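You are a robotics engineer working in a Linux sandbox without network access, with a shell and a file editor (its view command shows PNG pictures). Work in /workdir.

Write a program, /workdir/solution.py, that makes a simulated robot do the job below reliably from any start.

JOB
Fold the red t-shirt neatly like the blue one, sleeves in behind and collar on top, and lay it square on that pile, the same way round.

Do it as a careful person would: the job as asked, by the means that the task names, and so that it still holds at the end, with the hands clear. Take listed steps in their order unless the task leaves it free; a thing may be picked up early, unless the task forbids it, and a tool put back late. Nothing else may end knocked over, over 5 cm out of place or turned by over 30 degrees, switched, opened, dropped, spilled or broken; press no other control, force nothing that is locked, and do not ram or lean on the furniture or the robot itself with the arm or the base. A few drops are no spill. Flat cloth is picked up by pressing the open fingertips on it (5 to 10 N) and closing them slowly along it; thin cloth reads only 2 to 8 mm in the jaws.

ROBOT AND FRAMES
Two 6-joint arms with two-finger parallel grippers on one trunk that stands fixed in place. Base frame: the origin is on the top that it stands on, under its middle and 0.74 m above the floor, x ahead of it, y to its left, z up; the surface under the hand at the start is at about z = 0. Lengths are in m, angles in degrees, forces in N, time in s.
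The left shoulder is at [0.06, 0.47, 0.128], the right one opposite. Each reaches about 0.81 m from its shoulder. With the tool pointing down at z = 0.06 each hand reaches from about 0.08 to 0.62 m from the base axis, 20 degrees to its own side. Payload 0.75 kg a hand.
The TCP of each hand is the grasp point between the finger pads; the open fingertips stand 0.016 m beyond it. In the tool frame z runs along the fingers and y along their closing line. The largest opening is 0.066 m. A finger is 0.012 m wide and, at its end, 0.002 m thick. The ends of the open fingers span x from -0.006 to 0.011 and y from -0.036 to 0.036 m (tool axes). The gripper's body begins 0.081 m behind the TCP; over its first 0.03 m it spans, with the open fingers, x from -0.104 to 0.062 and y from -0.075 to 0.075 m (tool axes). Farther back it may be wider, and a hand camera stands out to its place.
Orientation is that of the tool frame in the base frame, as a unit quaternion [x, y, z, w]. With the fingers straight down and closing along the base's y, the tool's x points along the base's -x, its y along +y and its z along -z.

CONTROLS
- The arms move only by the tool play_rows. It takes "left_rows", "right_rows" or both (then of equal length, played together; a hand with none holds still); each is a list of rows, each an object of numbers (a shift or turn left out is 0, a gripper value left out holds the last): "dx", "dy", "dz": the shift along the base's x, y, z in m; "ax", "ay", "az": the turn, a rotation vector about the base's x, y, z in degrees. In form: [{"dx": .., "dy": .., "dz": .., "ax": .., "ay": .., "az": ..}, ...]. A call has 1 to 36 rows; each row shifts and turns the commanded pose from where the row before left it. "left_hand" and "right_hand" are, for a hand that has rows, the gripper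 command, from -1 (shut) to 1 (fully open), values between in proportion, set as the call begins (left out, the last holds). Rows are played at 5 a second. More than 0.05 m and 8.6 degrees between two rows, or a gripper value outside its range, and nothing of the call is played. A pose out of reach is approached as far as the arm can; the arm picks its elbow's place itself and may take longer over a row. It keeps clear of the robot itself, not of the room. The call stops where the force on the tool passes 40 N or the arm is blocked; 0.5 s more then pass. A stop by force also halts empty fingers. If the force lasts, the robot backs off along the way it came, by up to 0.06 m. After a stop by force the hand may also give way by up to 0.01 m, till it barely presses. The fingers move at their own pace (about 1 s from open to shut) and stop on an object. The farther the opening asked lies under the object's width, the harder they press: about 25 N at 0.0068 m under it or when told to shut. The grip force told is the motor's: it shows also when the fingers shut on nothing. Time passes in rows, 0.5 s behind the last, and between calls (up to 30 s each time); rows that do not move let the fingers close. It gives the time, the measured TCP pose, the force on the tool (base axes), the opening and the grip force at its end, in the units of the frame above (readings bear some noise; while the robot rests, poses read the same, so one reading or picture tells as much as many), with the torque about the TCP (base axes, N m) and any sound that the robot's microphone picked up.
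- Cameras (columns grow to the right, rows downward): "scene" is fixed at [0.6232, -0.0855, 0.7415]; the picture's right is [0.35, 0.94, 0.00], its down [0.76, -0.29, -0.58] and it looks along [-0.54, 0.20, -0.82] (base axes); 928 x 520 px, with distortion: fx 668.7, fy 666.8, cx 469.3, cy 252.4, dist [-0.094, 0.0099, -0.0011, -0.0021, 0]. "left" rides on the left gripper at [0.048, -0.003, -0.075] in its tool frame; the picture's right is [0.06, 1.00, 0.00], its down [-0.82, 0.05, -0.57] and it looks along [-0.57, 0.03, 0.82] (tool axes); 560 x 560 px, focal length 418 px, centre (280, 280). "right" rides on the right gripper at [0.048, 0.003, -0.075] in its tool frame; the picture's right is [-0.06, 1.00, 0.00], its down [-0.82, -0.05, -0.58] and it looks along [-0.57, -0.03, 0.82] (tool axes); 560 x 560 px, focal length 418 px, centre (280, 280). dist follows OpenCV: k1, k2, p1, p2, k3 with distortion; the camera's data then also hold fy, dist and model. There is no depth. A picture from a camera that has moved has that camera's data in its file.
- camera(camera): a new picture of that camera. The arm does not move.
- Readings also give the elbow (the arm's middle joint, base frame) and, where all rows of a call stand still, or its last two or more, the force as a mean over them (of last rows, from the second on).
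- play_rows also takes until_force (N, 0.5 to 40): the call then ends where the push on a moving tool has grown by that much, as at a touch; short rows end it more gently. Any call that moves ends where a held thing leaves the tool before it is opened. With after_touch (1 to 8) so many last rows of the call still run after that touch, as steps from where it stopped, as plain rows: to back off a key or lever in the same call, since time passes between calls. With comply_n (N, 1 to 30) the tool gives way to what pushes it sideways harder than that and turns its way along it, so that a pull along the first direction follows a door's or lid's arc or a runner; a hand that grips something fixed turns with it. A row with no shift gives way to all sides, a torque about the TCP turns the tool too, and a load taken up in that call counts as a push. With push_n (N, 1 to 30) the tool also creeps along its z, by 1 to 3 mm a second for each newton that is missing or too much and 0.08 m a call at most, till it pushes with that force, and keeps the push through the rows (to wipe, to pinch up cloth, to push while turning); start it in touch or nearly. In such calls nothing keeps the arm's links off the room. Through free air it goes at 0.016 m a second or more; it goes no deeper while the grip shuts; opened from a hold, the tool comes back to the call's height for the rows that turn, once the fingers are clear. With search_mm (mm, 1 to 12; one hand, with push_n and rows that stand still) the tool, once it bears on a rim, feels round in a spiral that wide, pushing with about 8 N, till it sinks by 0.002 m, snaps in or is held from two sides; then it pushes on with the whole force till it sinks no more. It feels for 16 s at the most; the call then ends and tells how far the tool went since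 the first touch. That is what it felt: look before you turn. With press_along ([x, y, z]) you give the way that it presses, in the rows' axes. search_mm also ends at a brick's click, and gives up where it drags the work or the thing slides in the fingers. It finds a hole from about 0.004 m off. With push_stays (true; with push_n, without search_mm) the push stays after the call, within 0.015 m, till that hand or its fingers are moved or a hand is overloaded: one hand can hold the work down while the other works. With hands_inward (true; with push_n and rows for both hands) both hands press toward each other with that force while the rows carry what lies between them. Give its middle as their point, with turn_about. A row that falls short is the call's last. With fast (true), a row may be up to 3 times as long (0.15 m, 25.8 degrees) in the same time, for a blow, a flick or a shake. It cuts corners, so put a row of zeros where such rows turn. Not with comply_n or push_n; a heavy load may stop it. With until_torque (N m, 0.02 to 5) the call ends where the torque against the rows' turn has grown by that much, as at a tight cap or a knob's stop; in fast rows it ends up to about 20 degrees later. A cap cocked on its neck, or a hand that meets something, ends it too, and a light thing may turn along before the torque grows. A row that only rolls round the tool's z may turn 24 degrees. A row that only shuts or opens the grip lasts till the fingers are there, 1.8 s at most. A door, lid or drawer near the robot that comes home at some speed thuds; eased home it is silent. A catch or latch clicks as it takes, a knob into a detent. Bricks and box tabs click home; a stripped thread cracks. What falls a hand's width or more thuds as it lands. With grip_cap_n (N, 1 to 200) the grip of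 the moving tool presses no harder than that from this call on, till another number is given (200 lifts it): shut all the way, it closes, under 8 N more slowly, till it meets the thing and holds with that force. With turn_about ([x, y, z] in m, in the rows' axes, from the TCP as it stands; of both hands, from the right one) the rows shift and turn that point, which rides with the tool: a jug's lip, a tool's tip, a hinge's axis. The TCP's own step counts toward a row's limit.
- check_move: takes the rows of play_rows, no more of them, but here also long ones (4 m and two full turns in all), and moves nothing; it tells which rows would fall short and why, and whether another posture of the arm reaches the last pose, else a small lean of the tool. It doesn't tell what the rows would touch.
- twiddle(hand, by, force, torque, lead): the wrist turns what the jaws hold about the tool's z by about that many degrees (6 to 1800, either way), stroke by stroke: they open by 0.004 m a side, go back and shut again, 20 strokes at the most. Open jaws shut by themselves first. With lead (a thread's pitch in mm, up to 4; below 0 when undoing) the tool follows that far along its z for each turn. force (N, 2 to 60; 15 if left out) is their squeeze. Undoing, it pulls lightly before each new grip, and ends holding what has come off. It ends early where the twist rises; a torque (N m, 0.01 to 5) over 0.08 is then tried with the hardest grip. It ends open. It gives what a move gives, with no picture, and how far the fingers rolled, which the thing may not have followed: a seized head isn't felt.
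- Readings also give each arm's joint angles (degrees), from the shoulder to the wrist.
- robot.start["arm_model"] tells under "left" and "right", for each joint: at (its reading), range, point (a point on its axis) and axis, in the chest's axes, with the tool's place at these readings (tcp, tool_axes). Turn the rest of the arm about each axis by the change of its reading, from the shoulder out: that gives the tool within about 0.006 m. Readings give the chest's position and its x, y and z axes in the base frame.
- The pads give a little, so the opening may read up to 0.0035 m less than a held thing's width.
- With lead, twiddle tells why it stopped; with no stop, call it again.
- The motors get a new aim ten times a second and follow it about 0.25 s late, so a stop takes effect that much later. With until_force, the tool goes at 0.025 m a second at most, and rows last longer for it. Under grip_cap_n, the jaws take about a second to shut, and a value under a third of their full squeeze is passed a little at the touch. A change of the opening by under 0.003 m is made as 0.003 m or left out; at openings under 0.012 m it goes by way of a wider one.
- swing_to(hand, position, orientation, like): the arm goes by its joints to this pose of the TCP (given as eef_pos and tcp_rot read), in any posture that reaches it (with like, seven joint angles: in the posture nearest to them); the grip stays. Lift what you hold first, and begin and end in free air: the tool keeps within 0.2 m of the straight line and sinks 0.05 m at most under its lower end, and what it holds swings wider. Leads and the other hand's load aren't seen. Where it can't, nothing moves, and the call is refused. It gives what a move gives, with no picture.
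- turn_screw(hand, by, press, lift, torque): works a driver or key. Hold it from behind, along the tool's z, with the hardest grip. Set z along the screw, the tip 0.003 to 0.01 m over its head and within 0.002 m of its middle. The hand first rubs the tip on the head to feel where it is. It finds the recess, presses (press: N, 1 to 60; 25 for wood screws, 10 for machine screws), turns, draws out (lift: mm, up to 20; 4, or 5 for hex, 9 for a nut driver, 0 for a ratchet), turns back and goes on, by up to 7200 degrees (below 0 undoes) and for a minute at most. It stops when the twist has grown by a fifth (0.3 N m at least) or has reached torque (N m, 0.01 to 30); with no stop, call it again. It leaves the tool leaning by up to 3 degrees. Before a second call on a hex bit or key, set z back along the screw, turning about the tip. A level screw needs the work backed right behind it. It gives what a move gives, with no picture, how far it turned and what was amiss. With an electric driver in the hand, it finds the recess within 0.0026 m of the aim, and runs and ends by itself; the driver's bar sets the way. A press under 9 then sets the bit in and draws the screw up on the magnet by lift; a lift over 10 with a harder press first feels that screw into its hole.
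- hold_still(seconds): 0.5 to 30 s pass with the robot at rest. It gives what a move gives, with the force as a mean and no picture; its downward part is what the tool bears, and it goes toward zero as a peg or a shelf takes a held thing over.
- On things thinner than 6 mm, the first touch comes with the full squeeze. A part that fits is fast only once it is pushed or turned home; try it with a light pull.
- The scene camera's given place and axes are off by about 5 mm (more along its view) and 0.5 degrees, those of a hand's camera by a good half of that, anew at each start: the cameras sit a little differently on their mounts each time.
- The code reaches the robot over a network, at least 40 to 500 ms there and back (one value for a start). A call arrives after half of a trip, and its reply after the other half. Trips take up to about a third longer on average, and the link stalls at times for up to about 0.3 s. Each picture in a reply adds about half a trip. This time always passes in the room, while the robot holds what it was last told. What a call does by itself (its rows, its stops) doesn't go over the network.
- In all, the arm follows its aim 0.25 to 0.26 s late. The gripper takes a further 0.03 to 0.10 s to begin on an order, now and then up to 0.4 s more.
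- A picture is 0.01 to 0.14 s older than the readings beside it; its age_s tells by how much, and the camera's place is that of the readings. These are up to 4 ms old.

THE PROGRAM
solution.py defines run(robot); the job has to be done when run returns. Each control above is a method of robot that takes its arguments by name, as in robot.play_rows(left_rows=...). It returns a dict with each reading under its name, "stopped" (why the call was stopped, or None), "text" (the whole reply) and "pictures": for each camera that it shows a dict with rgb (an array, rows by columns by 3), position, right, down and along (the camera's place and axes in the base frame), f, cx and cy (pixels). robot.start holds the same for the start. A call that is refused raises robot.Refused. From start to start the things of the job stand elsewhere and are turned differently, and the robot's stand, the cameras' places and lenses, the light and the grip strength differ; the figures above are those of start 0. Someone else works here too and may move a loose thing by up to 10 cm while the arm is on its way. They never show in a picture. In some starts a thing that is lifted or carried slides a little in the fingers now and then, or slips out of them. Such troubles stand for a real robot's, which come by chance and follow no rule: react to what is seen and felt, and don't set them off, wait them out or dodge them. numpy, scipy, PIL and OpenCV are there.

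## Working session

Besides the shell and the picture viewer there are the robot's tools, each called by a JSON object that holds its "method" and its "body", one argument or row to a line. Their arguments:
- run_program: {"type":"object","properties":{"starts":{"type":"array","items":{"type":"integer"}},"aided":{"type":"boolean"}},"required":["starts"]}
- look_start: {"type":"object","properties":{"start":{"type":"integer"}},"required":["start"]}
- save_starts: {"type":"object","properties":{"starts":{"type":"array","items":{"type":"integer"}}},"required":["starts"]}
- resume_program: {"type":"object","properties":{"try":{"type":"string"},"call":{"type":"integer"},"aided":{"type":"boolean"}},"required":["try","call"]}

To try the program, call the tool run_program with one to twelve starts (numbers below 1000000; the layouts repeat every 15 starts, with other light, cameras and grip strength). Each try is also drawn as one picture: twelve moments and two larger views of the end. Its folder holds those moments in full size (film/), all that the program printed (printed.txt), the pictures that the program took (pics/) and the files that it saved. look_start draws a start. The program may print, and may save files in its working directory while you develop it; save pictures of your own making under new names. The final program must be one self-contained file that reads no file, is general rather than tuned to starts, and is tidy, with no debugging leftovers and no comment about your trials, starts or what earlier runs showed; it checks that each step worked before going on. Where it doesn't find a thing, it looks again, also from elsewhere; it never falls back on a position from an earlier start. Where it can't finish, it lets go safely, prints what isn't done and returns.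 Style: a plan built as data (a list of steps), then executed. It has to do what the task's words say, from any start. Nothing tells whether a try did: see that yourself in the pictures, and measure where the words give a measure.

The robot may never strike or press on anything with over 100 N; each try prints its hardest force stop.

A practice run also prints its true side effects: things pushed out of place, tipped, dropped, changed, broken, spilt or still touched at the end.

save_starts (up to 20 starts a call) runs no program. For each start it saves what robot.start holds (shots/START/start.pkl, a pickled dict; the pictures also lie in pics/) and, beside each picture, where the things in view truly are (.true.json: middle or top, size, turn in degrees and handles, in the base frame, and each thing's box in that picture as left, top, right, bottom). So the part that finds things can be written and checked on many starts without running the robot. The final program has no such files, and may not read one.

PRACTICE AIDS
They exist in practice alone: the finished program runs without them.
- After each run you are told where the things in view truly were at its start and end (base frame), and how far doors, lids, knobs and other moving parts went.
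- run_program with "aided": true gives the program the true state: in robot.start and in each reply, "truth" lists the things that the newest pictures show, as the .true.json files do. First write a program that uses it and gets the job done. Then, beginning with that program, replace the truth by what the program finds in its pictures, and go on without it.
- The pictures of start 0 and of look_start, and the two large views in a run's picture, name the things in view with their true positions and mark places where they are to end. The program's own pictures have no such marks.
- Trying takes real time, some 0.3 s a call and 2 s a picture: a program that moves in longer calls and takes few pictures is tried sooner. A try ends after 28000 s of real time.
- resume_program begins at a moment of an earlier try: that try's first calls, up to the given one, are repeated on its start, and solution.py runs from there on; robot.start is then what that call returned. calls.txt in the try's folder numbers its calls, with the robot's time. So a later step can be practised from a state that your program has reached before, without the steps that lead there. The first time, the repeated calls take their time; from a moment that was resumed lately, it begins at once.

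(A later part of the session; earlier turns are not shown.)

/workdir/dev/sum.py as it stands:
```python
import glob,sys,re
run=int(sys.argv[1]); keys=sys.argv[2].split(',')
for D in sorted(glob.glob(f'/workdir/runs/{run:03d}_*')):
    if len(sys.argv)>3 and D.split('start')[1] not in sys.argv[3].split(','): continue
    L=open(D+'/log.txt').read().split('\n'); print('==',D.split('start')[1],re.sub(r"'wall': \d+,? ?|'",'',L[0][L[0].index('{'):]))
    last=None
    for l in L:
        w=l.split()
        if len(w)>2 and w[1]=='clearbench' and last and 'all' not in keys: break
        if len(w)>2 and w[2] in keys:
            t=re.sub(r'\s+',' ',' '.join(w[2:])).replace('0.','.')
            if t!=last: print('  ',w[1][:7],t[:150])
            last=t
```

{"method": "run_program", "body": {
  "starts": [60,61,62,63,64,65,66,67,68,69,70,71]
}}

```text
start 60: the program ran to its end; ended at 456 s after 239 calls; force stops 0; side effects: none; picture: runs/023_start60/film.png
truly, at the start (base frame, m): red merino t-shirt middle [0.375, 0.013, 0.023], its own corners (two of the hem, then the upper outer ends) [[0.284, 0.019, 0.002], [0.335, -0.057, 0.015], [0.403, -0.088, 0.011], [0.37, 0.12, 0.001]], the middle of its top edge [0.468, -0.05, 0.015], 24% lying open; folded blue t-shirt middle [0.385, -0.384, 0.03], turned -89.0 degrees; folded yellow t-shirt middle [0.391, -0.379, 0.01], turned -91.0 degrees; yellow heddle shaft middle [0.353, 0.408, 0.047], turned -90.0 degrees; white raddle middle [0.388, 0.408, 0.047], turned -90.0 degrees; blue heddle shaft middle [0.423, 0.408, 0.047], turned -90.0 degrees; purple warp beam middle [0.289, 0.408, 0.016], turned -90.0 degrees; red heddle shaft middle [0.458, 0.408, 0.047], turned -90.0 degrees; bare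 cloth beam middle [0.225, 0.408, 0.016], turned -90.0 degrees; green heddle shaft middle [0.493, 0.408, 0.047], turned -90.0 degrees; black reed middle [0.528, 0.408, 0.047], turned -90.0 degrees; purple spool middle [0.24, -0.565, 0.011], turned -90.0 degrees
truly, at the end (base frame, m): red merino t-shirt middle [0.376, -0.378, 0.053], its own corners (two of the hem, then the upper outer ends) [[0.443, -0.363, 0.047], [0.445, -0.406, 0.049], [0.404, -0.363, 0.047], [0.435, -0.407, 0.054]], the middle of its top edge [0.475, -0.37, 0.042], 29% lying open; folded blue t-shirt middle [0.38, -0.382, 0.03], turned -92.0 degrees; yellow heddle shaft middle [0.353, 0.408, 0.047], turned -90.0 degrees; white raddle middle [0.388, 0.408, 0.047], turned -90.0 degrees; folded yellow t-shirt middle [0.379, -0.379, 0.01], turned -91.0 degrees; blue heddle shaft middle [0.423, 0.408, 0.047], turned -90.0 degrees; red heddle shaft middle [0.458, 0.408, 0.047], turned -90.0 degrees; purple warp beam middle [0.289, 0.408, 0.016], turned -90.0 degrees; green heddle shaft middle [0.493, 0.408, 0.047], turned -90.0 degrees; bare cloth beam middle [0.225, 0.408, 0.016], turned -90.0 degrees; black reed middle [0.528, 0.408, 0.047], turned -90.0 degrees; purple spool middle [0.24, -0.565, 0.011], turned -90.0 degrees
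truly, parts that move: mailer left lid wing turns from 90 (shut) to 0 (open) degrees: 0 at the start, 0 to 0 on the way, 0 at the end; mailer left back ear turns from 90 (shut) to 0 (open) degrees: 0 at the start, 0 to 0 on the way, 0 at the end; mailer lid flap turns from 90 (shut) to 0 (open) degrees: 0 at the start, 0 to 0 on the way, 0 at the end; mailer left side turns from 90 (shut) to 0 (open) degrees: 0 at the start, 0 to 0 on the way, 0 at the end; mailer lid turns from 90 (shut) to 0 (open) degrees: -0 at the start, -0 to -0 on the way, -0 at the end; mailer left front ear turns from 90 (shut) to 0 (open) degrees: -0 at the start, -0 to -0 on the way, -0 at the end

start 61: the program ran to its end; ended at 344 s after 208 calls; force stops 0; side effects: none; picture: runs/023_start61/film.png
truly, at the start (base frame, m): red merino t-shirt middle [0.355, -0.129, 0.023], its own corners (two of the hem, then the upper outer ends) [[0.27, -0.161, 0.002], [0.347, -0.209, 0.015], [0.422, -0.209, 0.011], [0.306, -0.033, 0.001]], the middle of its top edge [0.466, -0.148, 0.015], 24% lying open; red heddle shaft middle [0.407, 0.258, 0.047], turned -90.0 degrees; blue heddle shaft middle [0.372, 0.258, 0.047], turned -90.0 degrees; green heddle shaft middle [0.442, 0.258, 0.047], turned -90.0 degrees; white raddle middle [0.337, 0.258, 0.047], turned -90.0 degrees; black reed middle [0.477, 0.258, 0.047], turned -90.0 degrees; yellow heddle shaft middle [0.302, 0.258, 0.047], turned -90.0 degrees; folded blue t-shirt middle [0.335, -0.534, 0.03], turned -89.0 degrees; purple warp beam middle [0.239, 0.258, 0.016], turned -90.0 degrees; folded yellow t-shirt middle [0.341, -0.528, 0.01], turned -91.0 degrees; bare cloth beam middle [0.175, 0.258, 0.016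], turned -90.0 degrees; purple spool middle [0.19, -0.715, 0.011], turned -90.0 degrees
truly, at the end (base frame, m): red merino t-shirt middle [0.344, -0.529, 0.052], its own corners (two of the hem, then the upper outer ends) [[0.427, -0.492, 0.047], [0.427, -0.553, 0.05], [0.356, -0.508, 0.045], [0.384, -0.56, 0.062]], the middle of its top edge [0.436, -0.531, 0.047], 27% lying open; white raddle middle [0.337, 0.258, 0.047], turned -90.0 degrees; yellow heddle shaft middle [0.302, 0.258, 0.047], turned -90.0 degrees; blue heddle shaft middle [0.372, 0.258, 0.047], turned -90.0 degrees; red heddle shaft middle [0.407, 0.258, 0.047], turned -90.0 degrees; green heddle shaft middle [0.442, 0.258, 0.047], turned -90.0 degrees; black reed middle [0.477, 0.258, 0.047], turned -90.0 degrees; purple warp beam middle [0.239, 0.258, 0.016], turned -90.0 degrees; bare cloth beam middle [0.175, 0.258, 0.016], turned -90.0 degrees; folded blue t-shirt middle [0.342, -0.53, 0.03], turned -90.0 degrees; folded yellow t-shirt middle [0.343, -0.527, 0.01], turned -90.0 degrees
truly, parts that move: mailer left lid wing turns from 90 (shut) to 0 (open) degrees: 0 at the start, 0 to 0 on the way, 0 at the end; mailer left back ear turns from 90 (shut) to 0 (open) degrees: 0 at the start, 0 to 0 on the way, 0 at the end; mailer left side turns from 90 (shut) to 0 (open) degrees: 0 at the start, 0 to 0 on the way, 0 at the end; mailer lid flap turns from 90 (shut) to 0 (open) degrees: 0 at the start, 0 to 0 on the way, 0 at the end; mailer lid turns from 90 (shut) to 0 (open) degrees: -0 at the start, -0 to -0 on the way, -0 at the end

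start 62: the program ran to its end; ended at 426 s after 240 calls; force stops 0; side effects: none; picture: runs/023_start62/film.png
truly, at the start (base frame, m): red merino t-shirt middle [0.387, -0.181, 0.023], its own corners (two of the hem, then the upper outer ends) [[0.306, -0.222, 0.002], [0.388, -0.261, 0.015], [0.463, -0.252, 0.011], [0.328, -0.091, 0.001]], the middle of its top edge [0.499, -0.187, 0.015], 24% lying open; white raddle middle [0.387, 0.258, 0.047], turned -90.0 degrees; blue heddle shaft middle [0.422, 0.258, 0.047], turned -90.0 degrees; yellow heddle shaft middle [0.352, 0.258, 0.047], turned -90.0 degrees; red heddle shaft middle [0.457, 0.258, 0.047], turned -90.0 degrees; green heddle shaft middle [0.492, 0.258, 0.047], turned -90.0 degrees; purple warp beam middle [0.289, 0.258, 0.016], turned -90.0 degrees; folded blue t-shirt middle [0.385, -0.534, 0.03], turned -89.0 degrees; folded yellow t-shirt middle [0.391, -0.528, 0.01], turned -91.0 degrees; bare cloth beam middle [0.225, 0.258, 0.016], turned -90.0 degrees
truly, at the end (base frame, m): red merino t-shirt middle [0.376, -0.53, 0.052], its own corners (two of the hem, then the upper outer ends) [[0.449, -0.506, 0.046], [0.454, -0.56, 0.051], [0.361, -0.529, 0.046], [0.427, -0.561, 0.055]], the middle of its top edge [0.479, -0.544, 0.042], 30% lying open; yellow heddle shaft middle [0.352, 0.258, 0.047], turned -90.0 degrees; white raddle middle [0.387, 0.258, 0.047], turned -90.0 degrees; blue heddle shaft middle [0.422, 0.258, 0.047], turned -90.0 degrees; red heddle shaft middle [0.457, 0.258, 0.047], turned -90.0 degrees; purple warp beam middle [0.289, 0.258, 0.016], turned -90.0 degrees; green heddle shaft middle [0.492, 0.258, 0.047], turned -90.0 degrees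; bare cloth beam middle [0.225, 0.258, 0.016], turned -90.0 degrees; black reed middle [0.527, 0.258, 0.047], turned -90.0 degrees; folded blue t-shirt middle [0.382, -0.536, 0.03], turned -90.0 degrees; folded yellow t-shirt middle [0.38, -0.53, 0.01], turned -91.0 degrees
truly, parts that move: mailer left lid wing turns from 90 (shut) to 0 (open) degrees: 0 at the start, 0 to 0 on the way, 0 at the end; mailer left back ear turns from 90 (shut) to 0 (open) degrees: 0 at the start, 0 to 0 on the way, 0 at the end; mailer lid flap turns from 90 (shut) to 0 (open) degrees: 0 at the start, 0 to 0 on the way, 0 at the end; mailer left side turns from 90 (shut) to 0 (open) degrees: 0 at the start, 0 to 0 on the way, 0 at the end; mailer lid turns from 90 (shut) to 0 (open) degrees: -0 at the start, -0 to -0 on the way, -0 at the end

start 63: the program ran to its end; ended at 416 s after 224 calls; force stops 0; side effects: none; picture: runs/023_start63/film.png
truly, at the start (base frame, m): red merino t-shirt middle [0.357, -0.229, 0.023], its own corners (two of the hem, then the upper outer ends) [[0.269, -0.251, 0.002], [0.341, -0.308, 0.015], [0.415, -0.315, 0.011], [0.319, -0.128, 0.001]], the middle of its top edge [0.465, -0.259, 0.015], 24% lying open; white raddle middle [0.388, 0.208, 0.047], turned -90.0 degrees; blue heddle shaft middle [0.423, 0.208, 0.047], turned -90.0 degrees; yellow heddle shaft middle [0.353, 0.208, 0.047], turned -90.0 degrees; red heddle shaft middle [0.458, 0.208, 0.047], turned -90.0 degrees; green heddle shaft middle [0.493, 0.208, 0.047], turned -90.0 degrees; black reed middle [0.528, 0.208, 0.047], turned -90.0 degrees; purple warp beam middle [0.289, 0.208, 0.016], turned -90.0 degrees; bare cloth beam middle [0.225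, 0.208, 0.016], turned -90.0 degrees; folded blue t-shirt middle [0.385, -0.584, 0.03], turned -89.0 degrees; folded yellow t-shirt middle [0.391, -0.579, 0.01], turned -91.0 degrees
truly, at the end (base frame, m): red merino t-shirt middle [0.39, -0.583, 0.052], its own corners (two of the hem, then the upper outer ends) [[0.462, -0.553, 0.047], [0.466, -0.608, 0.052], [0.429, -0.546, 0.049], [0.426, -0.628, 0.065]], the middle of its top edge [0.488, -0.603, 0.041], 28% lying open; yellow heddle shaft middle [0.353, 0.208, 0.047], turned -90.0 degrees; white raddle middle [0.388, 0.208, 0.047], turned -90.0 degrees; blue heddle shaft middle [0.423, 0.208, 0.047], turned -90.0 degrees; red heddle shaft middle [0.458, 0.208, 0.047], turned -90.0 degrees; purple warp beam middle [0.289, 0.208, 0.016], turned -90.0 degrees; green heddle shaft middle [0.493, 0.208, 0.047], turned -90.0 degrees; bare cloth beam middle [0.225, 0.208, 0.016], turned -90.0 degrees; black reed middle [0.528, 0.208, 0.047], turned -90.0 degrees; folded blue t-shirt middle [0.389, -0.583, 0.03], turned -89.0 degrees; folded yellow t-shirt middle [0.388, -0.58, 0.01], turned -90.0 degrees
truly, parts that move: mailer left lid wing turns from 90 (shut) to 0 (open) degrees: 0 at the start, 0 to 0 on the way, 0 at the end; mailer left back ear turns from 90 (shut) to 0 (open) degrees: 0 at the start, 0 to 0 on the way, 0 at the end; mailer left side turns from 90 (shut) to 0 (open) degrees: 0 at the start, 0 to 0 on the way, 0 at the end; mailer lid flap turns from 90 (shut) to 0 (open) degrees: 0 at the start, 0 to 0 on the way, 0 at the end; mailer lid turns from 90 (shut) to 0 (open) degrees: -0 at the start, -0 to -0 on the way, -0 at the end

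start 64: the program ran to its end; ended at 877 s after 473 calls; force stops 0; side effects: none; picture: runs/023_start64/film.png
truly, at the start (base frame, m): red merino t-shirt middle [0.413, -0.039, 0.023], its own corners (two of the hem, then the upper outer ends) [[0.322, -0.027, 0.002], [0.368, -0.106, 0.015], [0.435, -0.141, 0.011], [0.414, 0.069, 0.001]], the middle of its top edge [0.502, -0.107, 0.015], 24% lying open; folded blue t-shirt middle [0.385, -0.434, 0.03], turned -89.0 degrees; folded yellow t-shirt middle [0.391, -0.429, 0.01], turned -91.0 degrees; yellow heddle shaft middle [0.353, 0.358, 0.047], turned -90.0 degrees; white raddle middle [0.388, 0.358, 0.047], turned -90.0 degrees; blue heddle shaft middle [0.423, 0.358, 0.047], turned -90.0 degrees; purple warp beam middle [0.289, 0.358, 0.016], turned -90.0 degrees; red heddle shaft middle [0.458, 0.358, 0.047], turned -90.0 degrees; green heddle shaft middle [0.493, 0.358, 0.047], turned -90.0 degrees; bare cloth beam middle [0.225, 0.358, 0.016], turned -90.0 degrees; black reed middle [0.528, 0.358, 0.047], turned -90.0 degrees
truly, at the end (base frame, m): red merino t-shirt middle [0.386, -0.432, 0.054], its own corners (two of the hem, then the upper outer ends) [[0.479, -0.384, 0.057], [0.44, -0.494, 0.054], [0.428, -0.407, 0.061], [0.416, -0.459, 0.053]], the middle of its top edge [0.472, -0.431, 0.051], 27% lying open; yellow heddle shaft middle [0.353, 0.358, 0.047], turned -90.0 degrees; white raddle middle [0.388, 0.358, 0.047], turned -90.0 degrees; blue heddle shaft middle [0.423, 0.358, 0.047], turned -90.0 degrees; folded blue t-shirt middle [0.382, -0.428, 0.03], turned -92.0 degrees; red heddle shaft middle [0.458, 0.358, 0.047], turned -90.0 degrees; purple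 warp beam middle [0.289, 0.358, 0.016], turned -90.0 degrees; green heddle shaft middle [0.493, 0.358, 0.047], turned -90.0 degrees; folded yellow t-shirt middle [0.38, -0.426, 0.01], turned -92.0 degrees; bare cloth beam middle [0.225, 0.358, 0.016], turned -90.0 degrees; black reed middle [0.528, 0.358, 0.047], turned -90.0 degrees
truly, parts that move: mailer left lid wing turns from 90 (shut) to 0 (open) degrees: 0 at the start, 0 to 0 on the way, 0 at the end; mailer left back ear turns from 90 (shut) to 0 (open) degrees: 0 at the start, 0 to 0 on the way, 0 at the end; mailer left side turns from 90 (shut) to 0 (open) degrees: 0 at the start, 0 to 0 on the way, 0 at the end; mailer lid flap turns from 90 (shut) to 0 (open) degrees: 0 at the start, 0 to 0 on the way, 0 at the end; mailer lid turns from 90 (shut) to 0 (open) degrees: -0 at the start, -0 to -0 on the way, -0 at the end

start 65: the program ran to its end; ended at 386 s after 225 calls; force stops 0; side effects: none; picture: runs/023_start65/film.png
truly, at the start (base frame, m): red merino t-shirt middle [0.342, -0.239, 0.023], its own corners (two of the hem, then the upper outer ends) [[0.253, -0.26, 0.002], [0.324, -0.318, 0.015], [0.398, -0.327, 0.011], [0.306, -0.138, 0.001]], the middle of its top edge [0.45, -0.272, 0.015], 24% lying open; white raddle middle [0.387, 0.208, 0.047], turned -90.0 degrees; blue heddle shaft middle [0.422, 0.208, 0.047], turned -90.0 degrees; yellow heddle shaft middle [0.352, 0.208, 0.047], turned -90.0 degrees; red heddle shaft middle [0.457, 0.208, 0.047], turned -90.0 degrees; green heddle shaft middle [0.492, 0.208, 0.047], turned -90.0 degrees; black reed middle [0.527, 0.208, 0.047], turned -90.0 degrees; purple warp beam middle [0.289, 0.208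, 0.016], turned -90.0 degrees; bare cloth beam middle [0.225, 0.208, 0.016], turned -90.0 degrees; folded blue t-shirt middle [0.385, -0.584, 0.03], turned -89.0 degrees; folded yellow t-shirt middle [0.391, -0.578, 0.01], turned -91.0 degrees
truly, at the end (base frame, m): red merino t-shirt middle [0.389, -0.582, 0.053], its own corners (two of the hem, then the upper outer ends) [[0.463, -0.551, 0.046], [0.47, -0.6, 0.051], [0.406, -0.612, 0.05], [0.426, -0.61, 0.066]], the middle of its top edge [0.483, -0.602, 0.05], 27% lying open; yellow heddle shaft middle [0.352, 0.208, 0.047], turned -90.0 degrees; white raddle middle [0.387, 0.208, 0.047], turned -90.0 degrees; blue heddle shaft middle [0.422, 0.208, 0.047], turned -90.0 degrees; red heddle shaft middle [0.457, 0.208, 0.047], turned -90.0 degrees; purple warp beam middle [0.289, 0.208, 0.016], turned -90.0 degrees; green heddle shaft middle [0.492, 0.208, 0.047], turned -90.0 degrees; bare cloth beam middle [0.225, 0.208, 0.016], turned -90.0 degrees; black reed middle [0.527, 0.208, 0.047], turned -90.0 degrees; folded blue t-shirt middle [0.384, -0.584, 0.03], turned -90.0 degrees; folded yellow t-shirt middle [0.385, -0.58, 0.01], turned -90.0 degrees
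truly, parts that move: mailer left lid wing turns from 90 (shut) to 0 (open) degrees: 0 at the start, 0 to 0 on the way, 0 at the end; mailer left back ear turns from 90 (shut) to 0 (open) degrees: 0 at the start, 0 to 0 on the way, 0 at the end; mailer left side turns from 90 (shut) to 0 (open) degrees: 0 at the start, 0 to 0 on the way, 0 at the end; mailer lid flap turns from 90 (shut) to 0 (open) degrees: 0 at the start, 0 to 0 on the way, 0 at the end; mailer lid turns from 90 (shut) to 0 (open) degrees: -0 at the start, -0 to -0 on the way, -0 at the end

start 66: the program ran to its end; ended at 389 s after 208 calls; force stops 0; side effects: none; picture: runs/023_start66/film.png
truly, at the start (base frame, m): red merino t-shirt middle [0.381, 0.16, 0.023], its own corners (two of the hem, then the upper outer ends) [[0.296, 0.126, 0.002], [0.375, 0.079, 0.015], [0.45, 0.082, 0.011], [0.33, 0.254, 0.001]], the middle of its top edge [0.492, 0.144, 0.015], 24% lying open; yellow heddle shaft middle [0.352, 0.508, 0.047], turned -90.0 degrees; white raddle middle [0.387, 0.508, 0.047], turned -90.0 degrees; blue heddle shaft middle [0.422, 0.508, 0.047], turned -90.0 degrees; red heddle shaft middle [0.457, 0.508, 0.047], turned -90.0 degrees; purple warp beam middle [0.289, 0.508, 0.016], turned -90.0 degrees; folded blue t-shirt middle [0.385, -0.284, 0.03], turned -89.0 degrees; black reed middle [0.527, 0.508, 0.047], turned -90.0 degrees; folded yellow t-shirt middle [0.391, -0.278, 0.01], turned -91.0 degrees
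truly, at the end (base frame, m): red merino t-shirt middle [0.39, -0.289, 0.053], its own corners (two of the hem, then the upper outer ends) [[0.458, -0.282, 0.048], [0.461, -0.327, 0.053], [0.417, -0.246, 0.056], [0.421, -0.288, 0.053]], the middle of its top edge [0.487, -0.291, 0.042], 27% lying open; folded blue t-shirt middle [0.389, -0.285, 0.03], turned -92.0 degrees; folded yellow t-shirt middle [0.389, -0.282, 0.01], turned -91.0 degrees; purple spool middle [0.24, -0.465, 0.011], turned -90.0 degrees; blue spool middle [0.24, -0.54, 0.011], turned -90.0 degrees
truly, parts that move: mailer left lid wing turns from 90 (shut) to 0 (open) degrees: 0 at the start, 0 to 0 on the way, 0 at the end; mailer left back ear turns from 90 (shut) to 0 (open) degrees: 0 at the start, 0 to 0 on the way, 0 at the end; mailer lid flap turns from 90 (shut) to 0 (open) degrees: 0 at the start, 0 to 0 on the way, 0 at the end; mailer left side turns from 90 (shut) to 0 (open) degrees: 0 at the start, 0 to 0 on the way, 0 at the end; mailer lid turns from 90 (shut) to 0 (open) degrees: -0 at the start, -0 to -0 on the way, -0 at the end; mailer left front ear turns from 90 (shut) to 0 (open) degrees: -0 at the start, -0 to -0 on the way, -0 at the end; mailer back wall turns from 90 (shut) to 0 (open) degrees: -0 at the start, -0 to -0 on the way, -0 at the end; mailer front wall turns from 90 (shut) to 0 (open) degrees: -0 at the start, -0 to -0 on the way, -0 at the end

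start 67: the program ran to its end; ended at 399 s after 226 calls; force stops 0; side effects: none; picture: runs/023_start67/film.png
truly, at the start (base frame, m): red merino t-shirt middle [0.387, -0.257, 0.023], its own corners (two of the hem, then the upper outer ends) [[0.296, -0.259, 0.002], [0.354, -0.33, 0.015], [0.425, -0.354, 0.011], [0.373, -0.151, 0.001]], the middle of its top edge [0.486, -0.311, 0.015], 24% lying open; folded blue t-shirt middle [0.385, -0.584, 0.03], turned -89.0 degrees; folded yellow t-shirt middle [0.391, -0.579, 0.01], turned -91.0 degrees; white raddle middle [0.388, 0.208, 0.047], turned -90.0 degrees; blue heddle shaft middle [0.423, 0.208, 0.047], turned -90.0 degrees; yellow heddle shaft middle [0.353, 0.208, 0.047], turned -90.0 degrees; red heddle shaft middle [0.458, 0.208, 0.047], turned -90.0 degrees; green heddle shaft middle [0.493, 0.208, 0.047], turned -90.0 degrees; black reed middle [0.528, 0.208, 0.047], turned -90.0 degrees; purple warp beam middle [0.289, 0.208, 0.016], turned -90.0 degrees; bare cloth beam middle [0.225, 0.208, 0.016], turned -90.0 degrees
truly, at the end (base frame, m): red merino t-shirt middle [0.386, -0.585, 0.052], its own corners (two of the hem, then the upper outer ends) [[0.467, -0.549, 0.048], [0.461, -0.598, 0.053], [0.436, -0.568, 0.047], [0.418, -0.629, 0.06]], the middle of its top edge [0.481, -0.603, 0.043], 28% lying open; yellow heddle shaft middle [0.353, 0.208, 0.047], turned -90.0 degrees; white raddle middle [0.388, 0.208, 0.047], turned -90.0 degrees; blue heddle shaft middle [0.423, 0.208, 0.047], turned -90.0 degrees; red heddle shaft middle [0.458, 0.208, 0.047], turned -90.0 degrees; purple warp beam middle [0.289, 0.208, 0.016], turned -90.0 degrees; green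 heddle shaft middle [0.493, 0.208, 0.047], turned -90.0 degrees; bare cloth beam middle [0.225, 0.208, 0.016], turned -90.0 degrees; black reed middle [0.528, 0.208, 0.047], turned -90.0 degrees; folded blue t-shirt middle [0.385, -0.584, 0.03], turned -92.0 degrees; folded yellow t-shirt middle [0.384, -0.58, 0.01], turned -91.0 degrees
truly, parts that move: mailer left lid wing turns from 90 (shut) to 0 (open) degrees: 0 at the start, 0 to 0 on the way, 0 at the end; mailer left back ear turns from 90 (shut) to 0 (open) degrees: 0 at the start, 0 to 0 on the way, 0 at the end; mailer left side turns from 90 (shut) to 0 (open) degrees: 0 at the start, 0 to 0 on the way, 0 at the end; mailer lid flap turns from 90 (shut) to 0 (open) degrees: 0 at the start, 0 to 0 on the way, 0 at the end; mailer lid turns from 90 (shut) to 0 (open) degrees: -0 at the start, -0 to -0 on the way, -0 at the end

start 68: the program ran to its end; ended at 1442 s after 650 calls; force stops 0; side effects: none; picture: runs/023_start68/film.png
truly, at the start (base frame, m): red merino t-shirt middle [0.427, -0.202, 0.023], its own corners (two of the hem, then the upper outer ends) [[0.337, -0.213, 0.002], [0.401, -0.278, 0.015], [0.474, -0.295, 0.011], [0.402, -0.097, 0.001]], the middle of its top edge [0.53, -0.246, 0.015], 24% lying open; folded blue t-shirt middle [0.385, -0.534, 0.03], turned -89.0 degrees; folded yellow t-shirt middle [0.391, -0.529, 0.01], turned -91.0 degrees; yellow heddle shaft middle [0.353, 0.258, 0.047], turned -90.0 degrees; purple warp beam middle [0.289, 0.258, 0.016], turned -90.0 degrees; white raddle middle [0.388, 0.258, 0.047], turned -90.0 degrees; bare cloth beam middle [0.225, 0.258, 0.016], turned -90.0 degrees; blue heddle shaft middle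 [0.423, 0.258, 0.047], turned -90.0 degrees; red heddle shaft middle [0.458, 0.258, 0.047], turned -90.0 degrees; green heddle shaft middle [0.493, 0.258, 0.047], turned -90.0 degrees; black reed middle [0.528, 0.258, 0.047], turned -90.0 degrees
truly, at the end (base frame, m): red merino t-shirt middle [0.383, -0.529, 0.054], its own corners (two of the hem, then the upper outer ends) [[0.454, -0.52, 0.058], [0.46, -0.58, 0.062], [0.415, -0.479, 0.063], [0.395, -0.515, 0.057]], the middle of its top edge [0.475, -0.538, 0.061], 25% lying open; yellow heddle shaft middle [0.353, 0.258, 0.047], turned -90.0 degrees; white raddle middle [0.388, 0.258, 0.047], turned -90.0 degrees; blue heddle shaft middle [0.423, 0.258, 0.047], turned -90.0 degrees; red heddle shaft middle [0.458, 0.258, 0.047], turned -90.0 degrees; purple warp beam middle [0.289, 0.258, 0.016], turned -90.0 degrees; green heddle shaft middle [0.493, 0.258, 0.047], turned -90.0 degrees; bare cloth beam middle [0.225, 0.258, 0.016], turned -90.0 degrees; black reed middle [0.528, 0.258, 0.047], turned -90.0 degrees; folded blue t-shirt middle [0.377, -0.532, 0.03], turned -93.0 degrees; folded yellow t-shirt middle [0.377, -0.529, 0.01], turned -93.0 degrees
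truly, parts that move: mailer left lid wing turns from 90 (shut) to 0 (open) degrees: 0 at the start, 0 to 0 on the way, 0 at the end; mailer left back ear turns from 90 (shut) to 0 (open) degrees: 0 at the start, 0 to 0 on the way, 0 at the end; mailer lid flap turns from 90 (shut) to 0 (open) degrees: 0 at the start, 0 to 0 on the way, 0 at the end; mailer left side turns from 90 (shut) to 0 (open) degrees: 0 at the start, 0 to 0 on the way, 0 at the end; mailer lid turns from 90 (shut) to 0 (open) degrees: -0 at the start, -0 to -0 on the way, -0 at the end

start 69: the program ran to its end; ended at 434 s after 216 calls; force stops 0; side effects: none; picture: runs/023_start69/film.png
truly, at the start (base frame, m): red merino t-shirt middle [0.337, -0.166, 0.023], its own corners (two of the hem, then the upper outer ends) [[0.26, -0.213, 0.002], [0.345, -0.246, 0.015], [0.418, -0.232, 0.011], [0.272, -0.081, 0.001]], the middle of its top edge [0.45, -0.164, 0.015], 24% lying open; folded blue t-shirt middle [0.335, -0.534, 0.03], turned -89.0 degrees; folded yellow t-shirt middle [0.341, -0.529, 0.01], turned -91.0 degrees; red heddle shaft middle [0.408, 0.258, 0.047], turned -90.0 degrees; blue heddle shaft middle [0.373, 0.258, 0.047], turned -90.0 degrees; green heddle shaft middle [0.443, 0.258, 0.047], turned -90.0 degrees; white raddle middle [0.338, 0.258, 0.047], turned -90.0 degrees; black reed middle [0.478, 0.258, 0.047], turned -90.0 degrees; yellow heddle shaft middle [0.303, 0.258, 0.047], turned -90.0 degrees; purple warp beam middle [0.239, 0.258, 0.016], turned -90.0 degrees; bare cloth beam middle [0.175, 0.258, 0.016], turned -90.0 degrees
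truly, at the end (base frame, m): red merino t-shirt middle [0.341, -0.536, 0.052], its own corners (two of the hem, then the upper outer ends) [[0.42, -0.509, 0.047], [0.424, -0.574, 0.05], [0.356, -0.52, 0.045], [0.376, -0.565, 0.061]], the middle of its top edge [0.437, -0.548, 0.049], 28% lying open; white raddle middle [0.338, 0.258, 0.047], turned -90.0 degrees; yellow heddle shaft middle [0.303, 0.258, 0.047], turned -90.0 degrees; blue heddle shaft middle [0.373, 0.258, 0.047], turned -90.0 degrees; red heddle shaft middle [0.408, 0.258, 0.047], turned -90.0 degrees; green heddle shaft middle [0.443, 0.258, 0.047], turned -90.0 degrees; black reed middle [0.478, 0.258, 0.047], turned -90.0 degrees; purple warp beam middle [0.239, 0.258, 0.016], turned -90.0 degrees; bare cloth beam middle [0.175, 0.258, 0.016], turned -90.0 degrees; folded blue t-shirt middle [0.34, -0.534, 0.03], turned -92.0 degrees; folded yellow t-shirt middle [0.339, -0.531, 0.01], turned -92.0 degrees
truly, parts that move: mailer left lid wing turns from 90 (shut) to 0 (open) degrees: 0 at the start, 0 to 0 on the way, 0 at the end; mailer left back ear turns from 90 (shut) to 0 (open) degrees: 0 at the start, 0 to 0 on the way, 0 at the end; mailer left side turns from 90 (shut) to 0 (open) degrees: 0 at the start, 0 to 0 on the way, 0 at the end; mailer lid flap turns from 90 (shut) to 0 (open) degrees: 0 at the start, 0 to 0 on the way, 0 at the end; mailer lid turns from 90 (shut) to 0 (open) degrees: -0 at the start, -0 to -0 on the way, -0 at the end

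start 70: the program ran to its end; ended at 442 s after 235 calls; force stops 0; side effects: none; picture: runs/023_start70/film.png
truly, at the start (base frame, m): red merino t-shirt middle [0.402, -0.019, 0.023], its own corners (two of the hem, then the upper outer ends) [[0.316, -0.05, 0.002], [0.393, -0.099, 0.015], [0.468, -0.1, 0.011], [0.354, 0.077, 0.001]], the middle of its top edge [0.512, -0.039, 0.015], 24% lying open; yellow heddle shaft middle [0.353, 0.358, 0.047], turned -90.0 degrees; white raddle middle [0.388, 0.358, 0.047], turned -90.0 degrees; purple warp beam middle [0.289, 0.358, 0.016], turned -90.0 degrees; red heddle shaft middle [0.458, 0.358, 0.047], turned -90.0 degrees; green heddle shaft middle [0.493, 0.358, 0.047], turned -90.0 degrees; black reed middle [0.528, 0.358, 0.047], turned -90.0 degrees; folded blue t-shirt middle [0.385, -0.434, 0.03], turned -89.0 degrees; folded yellow t-shirt middle [0.391, -0.429, 0.01], turned -91.0 degrees
truly, at the end (base frame, m): red merino t-shirt middle [0.391, -0.436, 0.053], its own corners (two of the hem, then the upper outer ends) [[0.461, -0.422, 0.046], [0.457, -0.444, 0.05], [0.399, -0.443, 0.054], [0.449, -0.471, 0.057]], the middle of its top edge [0.488, -0.446, 0.042], 28% lying open; folded blue t-shirt middle [0.391, -0.431, 0.03], turned -91.0 degrees; red heddle shaft middle [0.458, 0.358, 0.047], turned -90.0 degrees; folded yellow t-shirt middle [0.389, -0.428, 0.01], turned -91.0 degrees; green heddle shaft middle [0.493, 0.358, 0.047], turned -90.0 degrees; black reed middle [0.528, 0.358, 0.047], turned -90.0 degrees
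truly, parts that move: mailer left lid wing turns from 90 (shut) to 0 (open) degrees: 0 at the start, 0 to 0 on the way, 0 at the end; mailer left back ear turns from 90 (shut) to 0 (open) degrees: 0 at the start, 0 to 0 on the way, 0 at the end; mailer lid flap turns from 90 (shut) to 0 (open) degrees: 0 at the start, 0 to 0 on the way, 0 at the end; mailer left side turns from 90 (shut) to 0 (open) degrees: 0 at the start, 0 to 0 on the way, 0 at the end; mailer lid turns from 90 (shut) to 0 (open) degrees: -0 at the start, -0 to -0 on the way, -0 at the end; mailer back wall turns from 90 (shut) to 0 (open) degrees: -0 at the start, -0 to -0 on the way, -0 at the end; mailer left front ear turns from 90 (shut) to 0 (open) degrees: -0 at the start, -0 to -0 on the way, -0 at the end

start 71: the program ran to its end; ended at 435 s after 229 calls; force stops 0; side effects: none; picture: runs/023_start71/film.png
truly, at the start (base frame, m): red merino t-shirt middle [0.356, 0.22, 0.023], its own corners (two of the hem, then the upper outer ends) [[0.265, 0.213, 0.002], [0.326, 0.145, 0.015], [0.398, 0.124, 0.011], [0.336, 0.325, 0.001]], the middle of its top edge [0.457, 0.171, 0.015], 24% lying open; mailer left lid wing middle [0.339, -0.536, 0.002], turned to 0.0 degrees (shut 90.0, open 0.0); blue spool middle [0.24, -0.44, 0.011], turned -90.0 degrees; mailer left back ear middle [0.252, -0.526, 0.002], turned to 0.0 degrees (shut 90.0, open 0.0); mailer lid flap middle [0.416, -0.64, 0.002], turned to 0.0 degrees (shut 90.0, open 0.0); mailer lid middle [0.337, -0.64, 0.002], turned to -0.0 degrees (shut 90.0, open 0.0); purple spool middle [0.24, -0.365, 0.011], turned -90.0 degrees; leaflet middle [0.589, -0.64, 0.133], turned -90.0 degrees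; mailer back wall middle [0.253, -0.64, 0.002], turned to -0.0 degrees (shut 90.0, open 0.0); mailer left side middle [0.163, -0.526, 0.002], turned to 0.0 degrees (shut 90.0, open 0.0); folded blue t-shirt middle [0.385, -0.184, 0.03], turned -89.0 degrees; mailer right lid wing middle [0.339, -0.744, 0.002], turned to 0.0 degrees (shut 90.0, open 0.0); mailer middle [0.163, -0.64, 0.002], turned -90.0 degrees; folded yellow t-shirt middle [0.391, -0.179, 0.01], turned -91.0 degrees; yellow heddle shaft middle [0.353, 0.608, 0.047], turned -90.0 degrees; white raddle middle [0.388, 0.608, 0.047], turned -90.0 degrees
truly, at the end (base frame, m): red merino t-shirt middle [0.411, -0.145, 0.053], its own corners (two of the hem, then the upper outer ends) [[0.483, -0.177, 0.051], [0.461, -0.206, 0.055], [0.465, -0.117, 0.058], [0.438, -0.164, 0.046]], the middle of its top edge [0.502, -0.182, 0.042], 28% lying open; purple spool middle [0.24, -0.365, 0.011], turned -90.0 degrees; folded blue t-shirt middle [0.415, -0.149, 0.03], turned -113.0 degrees; blue spool middle [0.24, -0.44, 0.011], turned -90.0 degrees; folded yellow t-shirt middle [0.408, -0.145, 0.01], turned -113.0 degrees; mailer left lid wing middle [0.339, -0.536, 0.002], turned to 0.0 degrees (shut 90.0, open 0.0); mailer left back ear middle [0.252, -0.526, 0.002], turned to 0.0 degrees (shut 90.0, open 0.0)
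truly, parts that move: mailer left lid wing turns from 90 (shut) to 0 (open) degrees: 0 at the start, 0 to 0 on the way, 0 at the end; mailer left back ear turns from 90 (shut) to 0 (open) degrees: 0 at the start, 0 to 0 on the way, 0 at the end; mailer lid flap turns from 90 (shut) to 0 (open) degrees: 0 at the start, 0 to 0 on the way, 0 at the end; mailer lid turns from 90 (shut) to 0 (open) degrees: -0 at the start, -0 to -0 on the way, -0 at the end; mailer back wall turns from 90 (shut) to 0 (open) degrees: -0 at the start, -0 to -0 on the way, -0 at the end; mailer left side turns from 90 (shut) to 0 (open) degrees: 0 at the start, 0 to 0 on the way, 0 at the end; mailer right lid wing turns from 90 (shut) to 0 (open) degrees: 0 at the start, 0 to 0 on the way, 0 at the end; mailer front wall turns from 90 (shut) to 0 (open) degrees: -0 at the start, -0 to -0 on the way, -0 at the end
```

```bash
cd /workdir && python3 dev/sum.py 23 laid,SETBACK,bare,all; cat runs/023_*/printed.txt; cd dev; python3 top.py 4 400 .14 23::layonpile@-1
```

```text
== 60 {}
   lineupp SETBACK the pile would run into the shirt
   layonpi laid [.005 .016] 4.269 (.201 .194) collar .007 .756 over .008
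   layonpi bare .278 .473 (.202 .190)
   returnp SETBACK the pile is not in its place
   inspect bare .142 .174 (.203 .188)
== 61 {}
   layonpi laid [.009 .01 ] 1.853 (.192 .181) collar -.001 .793 over .003
   layonpi bare .158 .361 (.192 .179)
   returnp SETBACK the pile is not in its place
   inspect bare .127 .165 (.195 .182)
== 62 {}
   layflat SETBACK the shirt lies askew
   layonpi laid [.002 .009] .637 (.198 .186) collar -.004 .734 over .004
   layonpi bare .160 .366 (.199 .185)
   returnp SETBACK the pile is not in its place
   inspect bare .129 .169 (.204 .184)
== 63 {}
   layonpi laid [.006 .002] -2.883 (.202 .183) collar -.018 .723 over .005
   layonpi bare .139 .323 (.198 .182)
   returnp SETBACK the pile is not in its place
   inspect bare .128 .167 (.201 .186)
== 64 {}
   spread SETBACK stopped in row 15 (right hand): the held thing left the tool; the commanded pose is now the measured one
   spread SETBACK the hem does not lie straight
   spread SETBACK a pinch caught no cloth
   spread SETBACK the hem does not lie straight
   layflat SETBACK the front of the collar does not show
   lineupp SETBACK the pile would run into the shirt
   layonpi laid [ .005 -.002] -2.901 (.189 .185) collar -.002 .761 over .006
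   layonpi bare .258 .477 (.182 .186)
   returnp SETBACK the pile is not in its place
   inspect bare .002 .008 (.186 .187)
== 65 {}
   layonpi laid [.01 .005] -1.747 (.192 .177) collar -.012 .732 over .004
   layonpi bare .135 .318 (.190 .178)
   returnp SETBACK the pile is not in its place
   inspect bare .134 .173 (.191 .181)
== 66 {}
   layonpi laid [.012 .003] -1.126 (.202 .172) collar -.007 .701 over .006
   layonpi bare .339 .566 (.201 .170)
   returnp SETBACK the pile is not in its place
   inspect bare .144 .178 (.199 .167)
== 67 {}
   layonpi laid [.005 .002] -1.909 (.194 .191) collar -.004 .735 over .011
   layonpi bare .134 .316 (.195 .190)
   returnp SETBACK the pile is not in its place
   inspect bare .123 .164 (.195 .197)
== 68 {}
   layonpi laid [.002 .007] -1.652 (.200 .184) collar -.025 .711 over .007
   layonpi SETBACK the collar is not in the middle
   clearbe SETBACK the pile is not in its place
   spread SETBACK something has been moved
   spread SETBACK the hem does not lie straight
   layflat SETBACK the front of the collar does not show
   lineupp SETBACK the pile would run into the shirt
   layonpi laid [.001 .005] -1.853 (.189 .172) collar .001 .806 over .004
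   layonpi bare .178 .388 (.187 .168)
   returnp SETBACK the pile is not in its place
   inspect bare .141 .181 (.189 .172)
== 69 {}
   layonpi laid [.006 .001] -2.790 (.199 .189) collar .001 .689 over .006
   layonpi bare .165 .369 (.195 .188)
   returnp SETBACK the pile is not in its place
   inspect bare .145 .163 (.196 .191)
== 70 {}
   lineupp SETBACK the pile would run into the shirt
   layonpi laid [.006 .001] -2.783 (.199 .182) collar -.002 .693 over .008
   layonpi bare .260 .478 (.194 .184)
   returnp SETBACK the pile is not in its place
   inspect bare .126 .146 (.198 .186)
== 71 {}
   layonpi laid [ .001 -. ] -1.379 (.204 .177) collar .001 .715 over .003
   layonpi bare .339 .570 (.201 .176)
   returnp SETBACK the pile is not in its place
   inspect bare .719 .719 (.199 .178)
```

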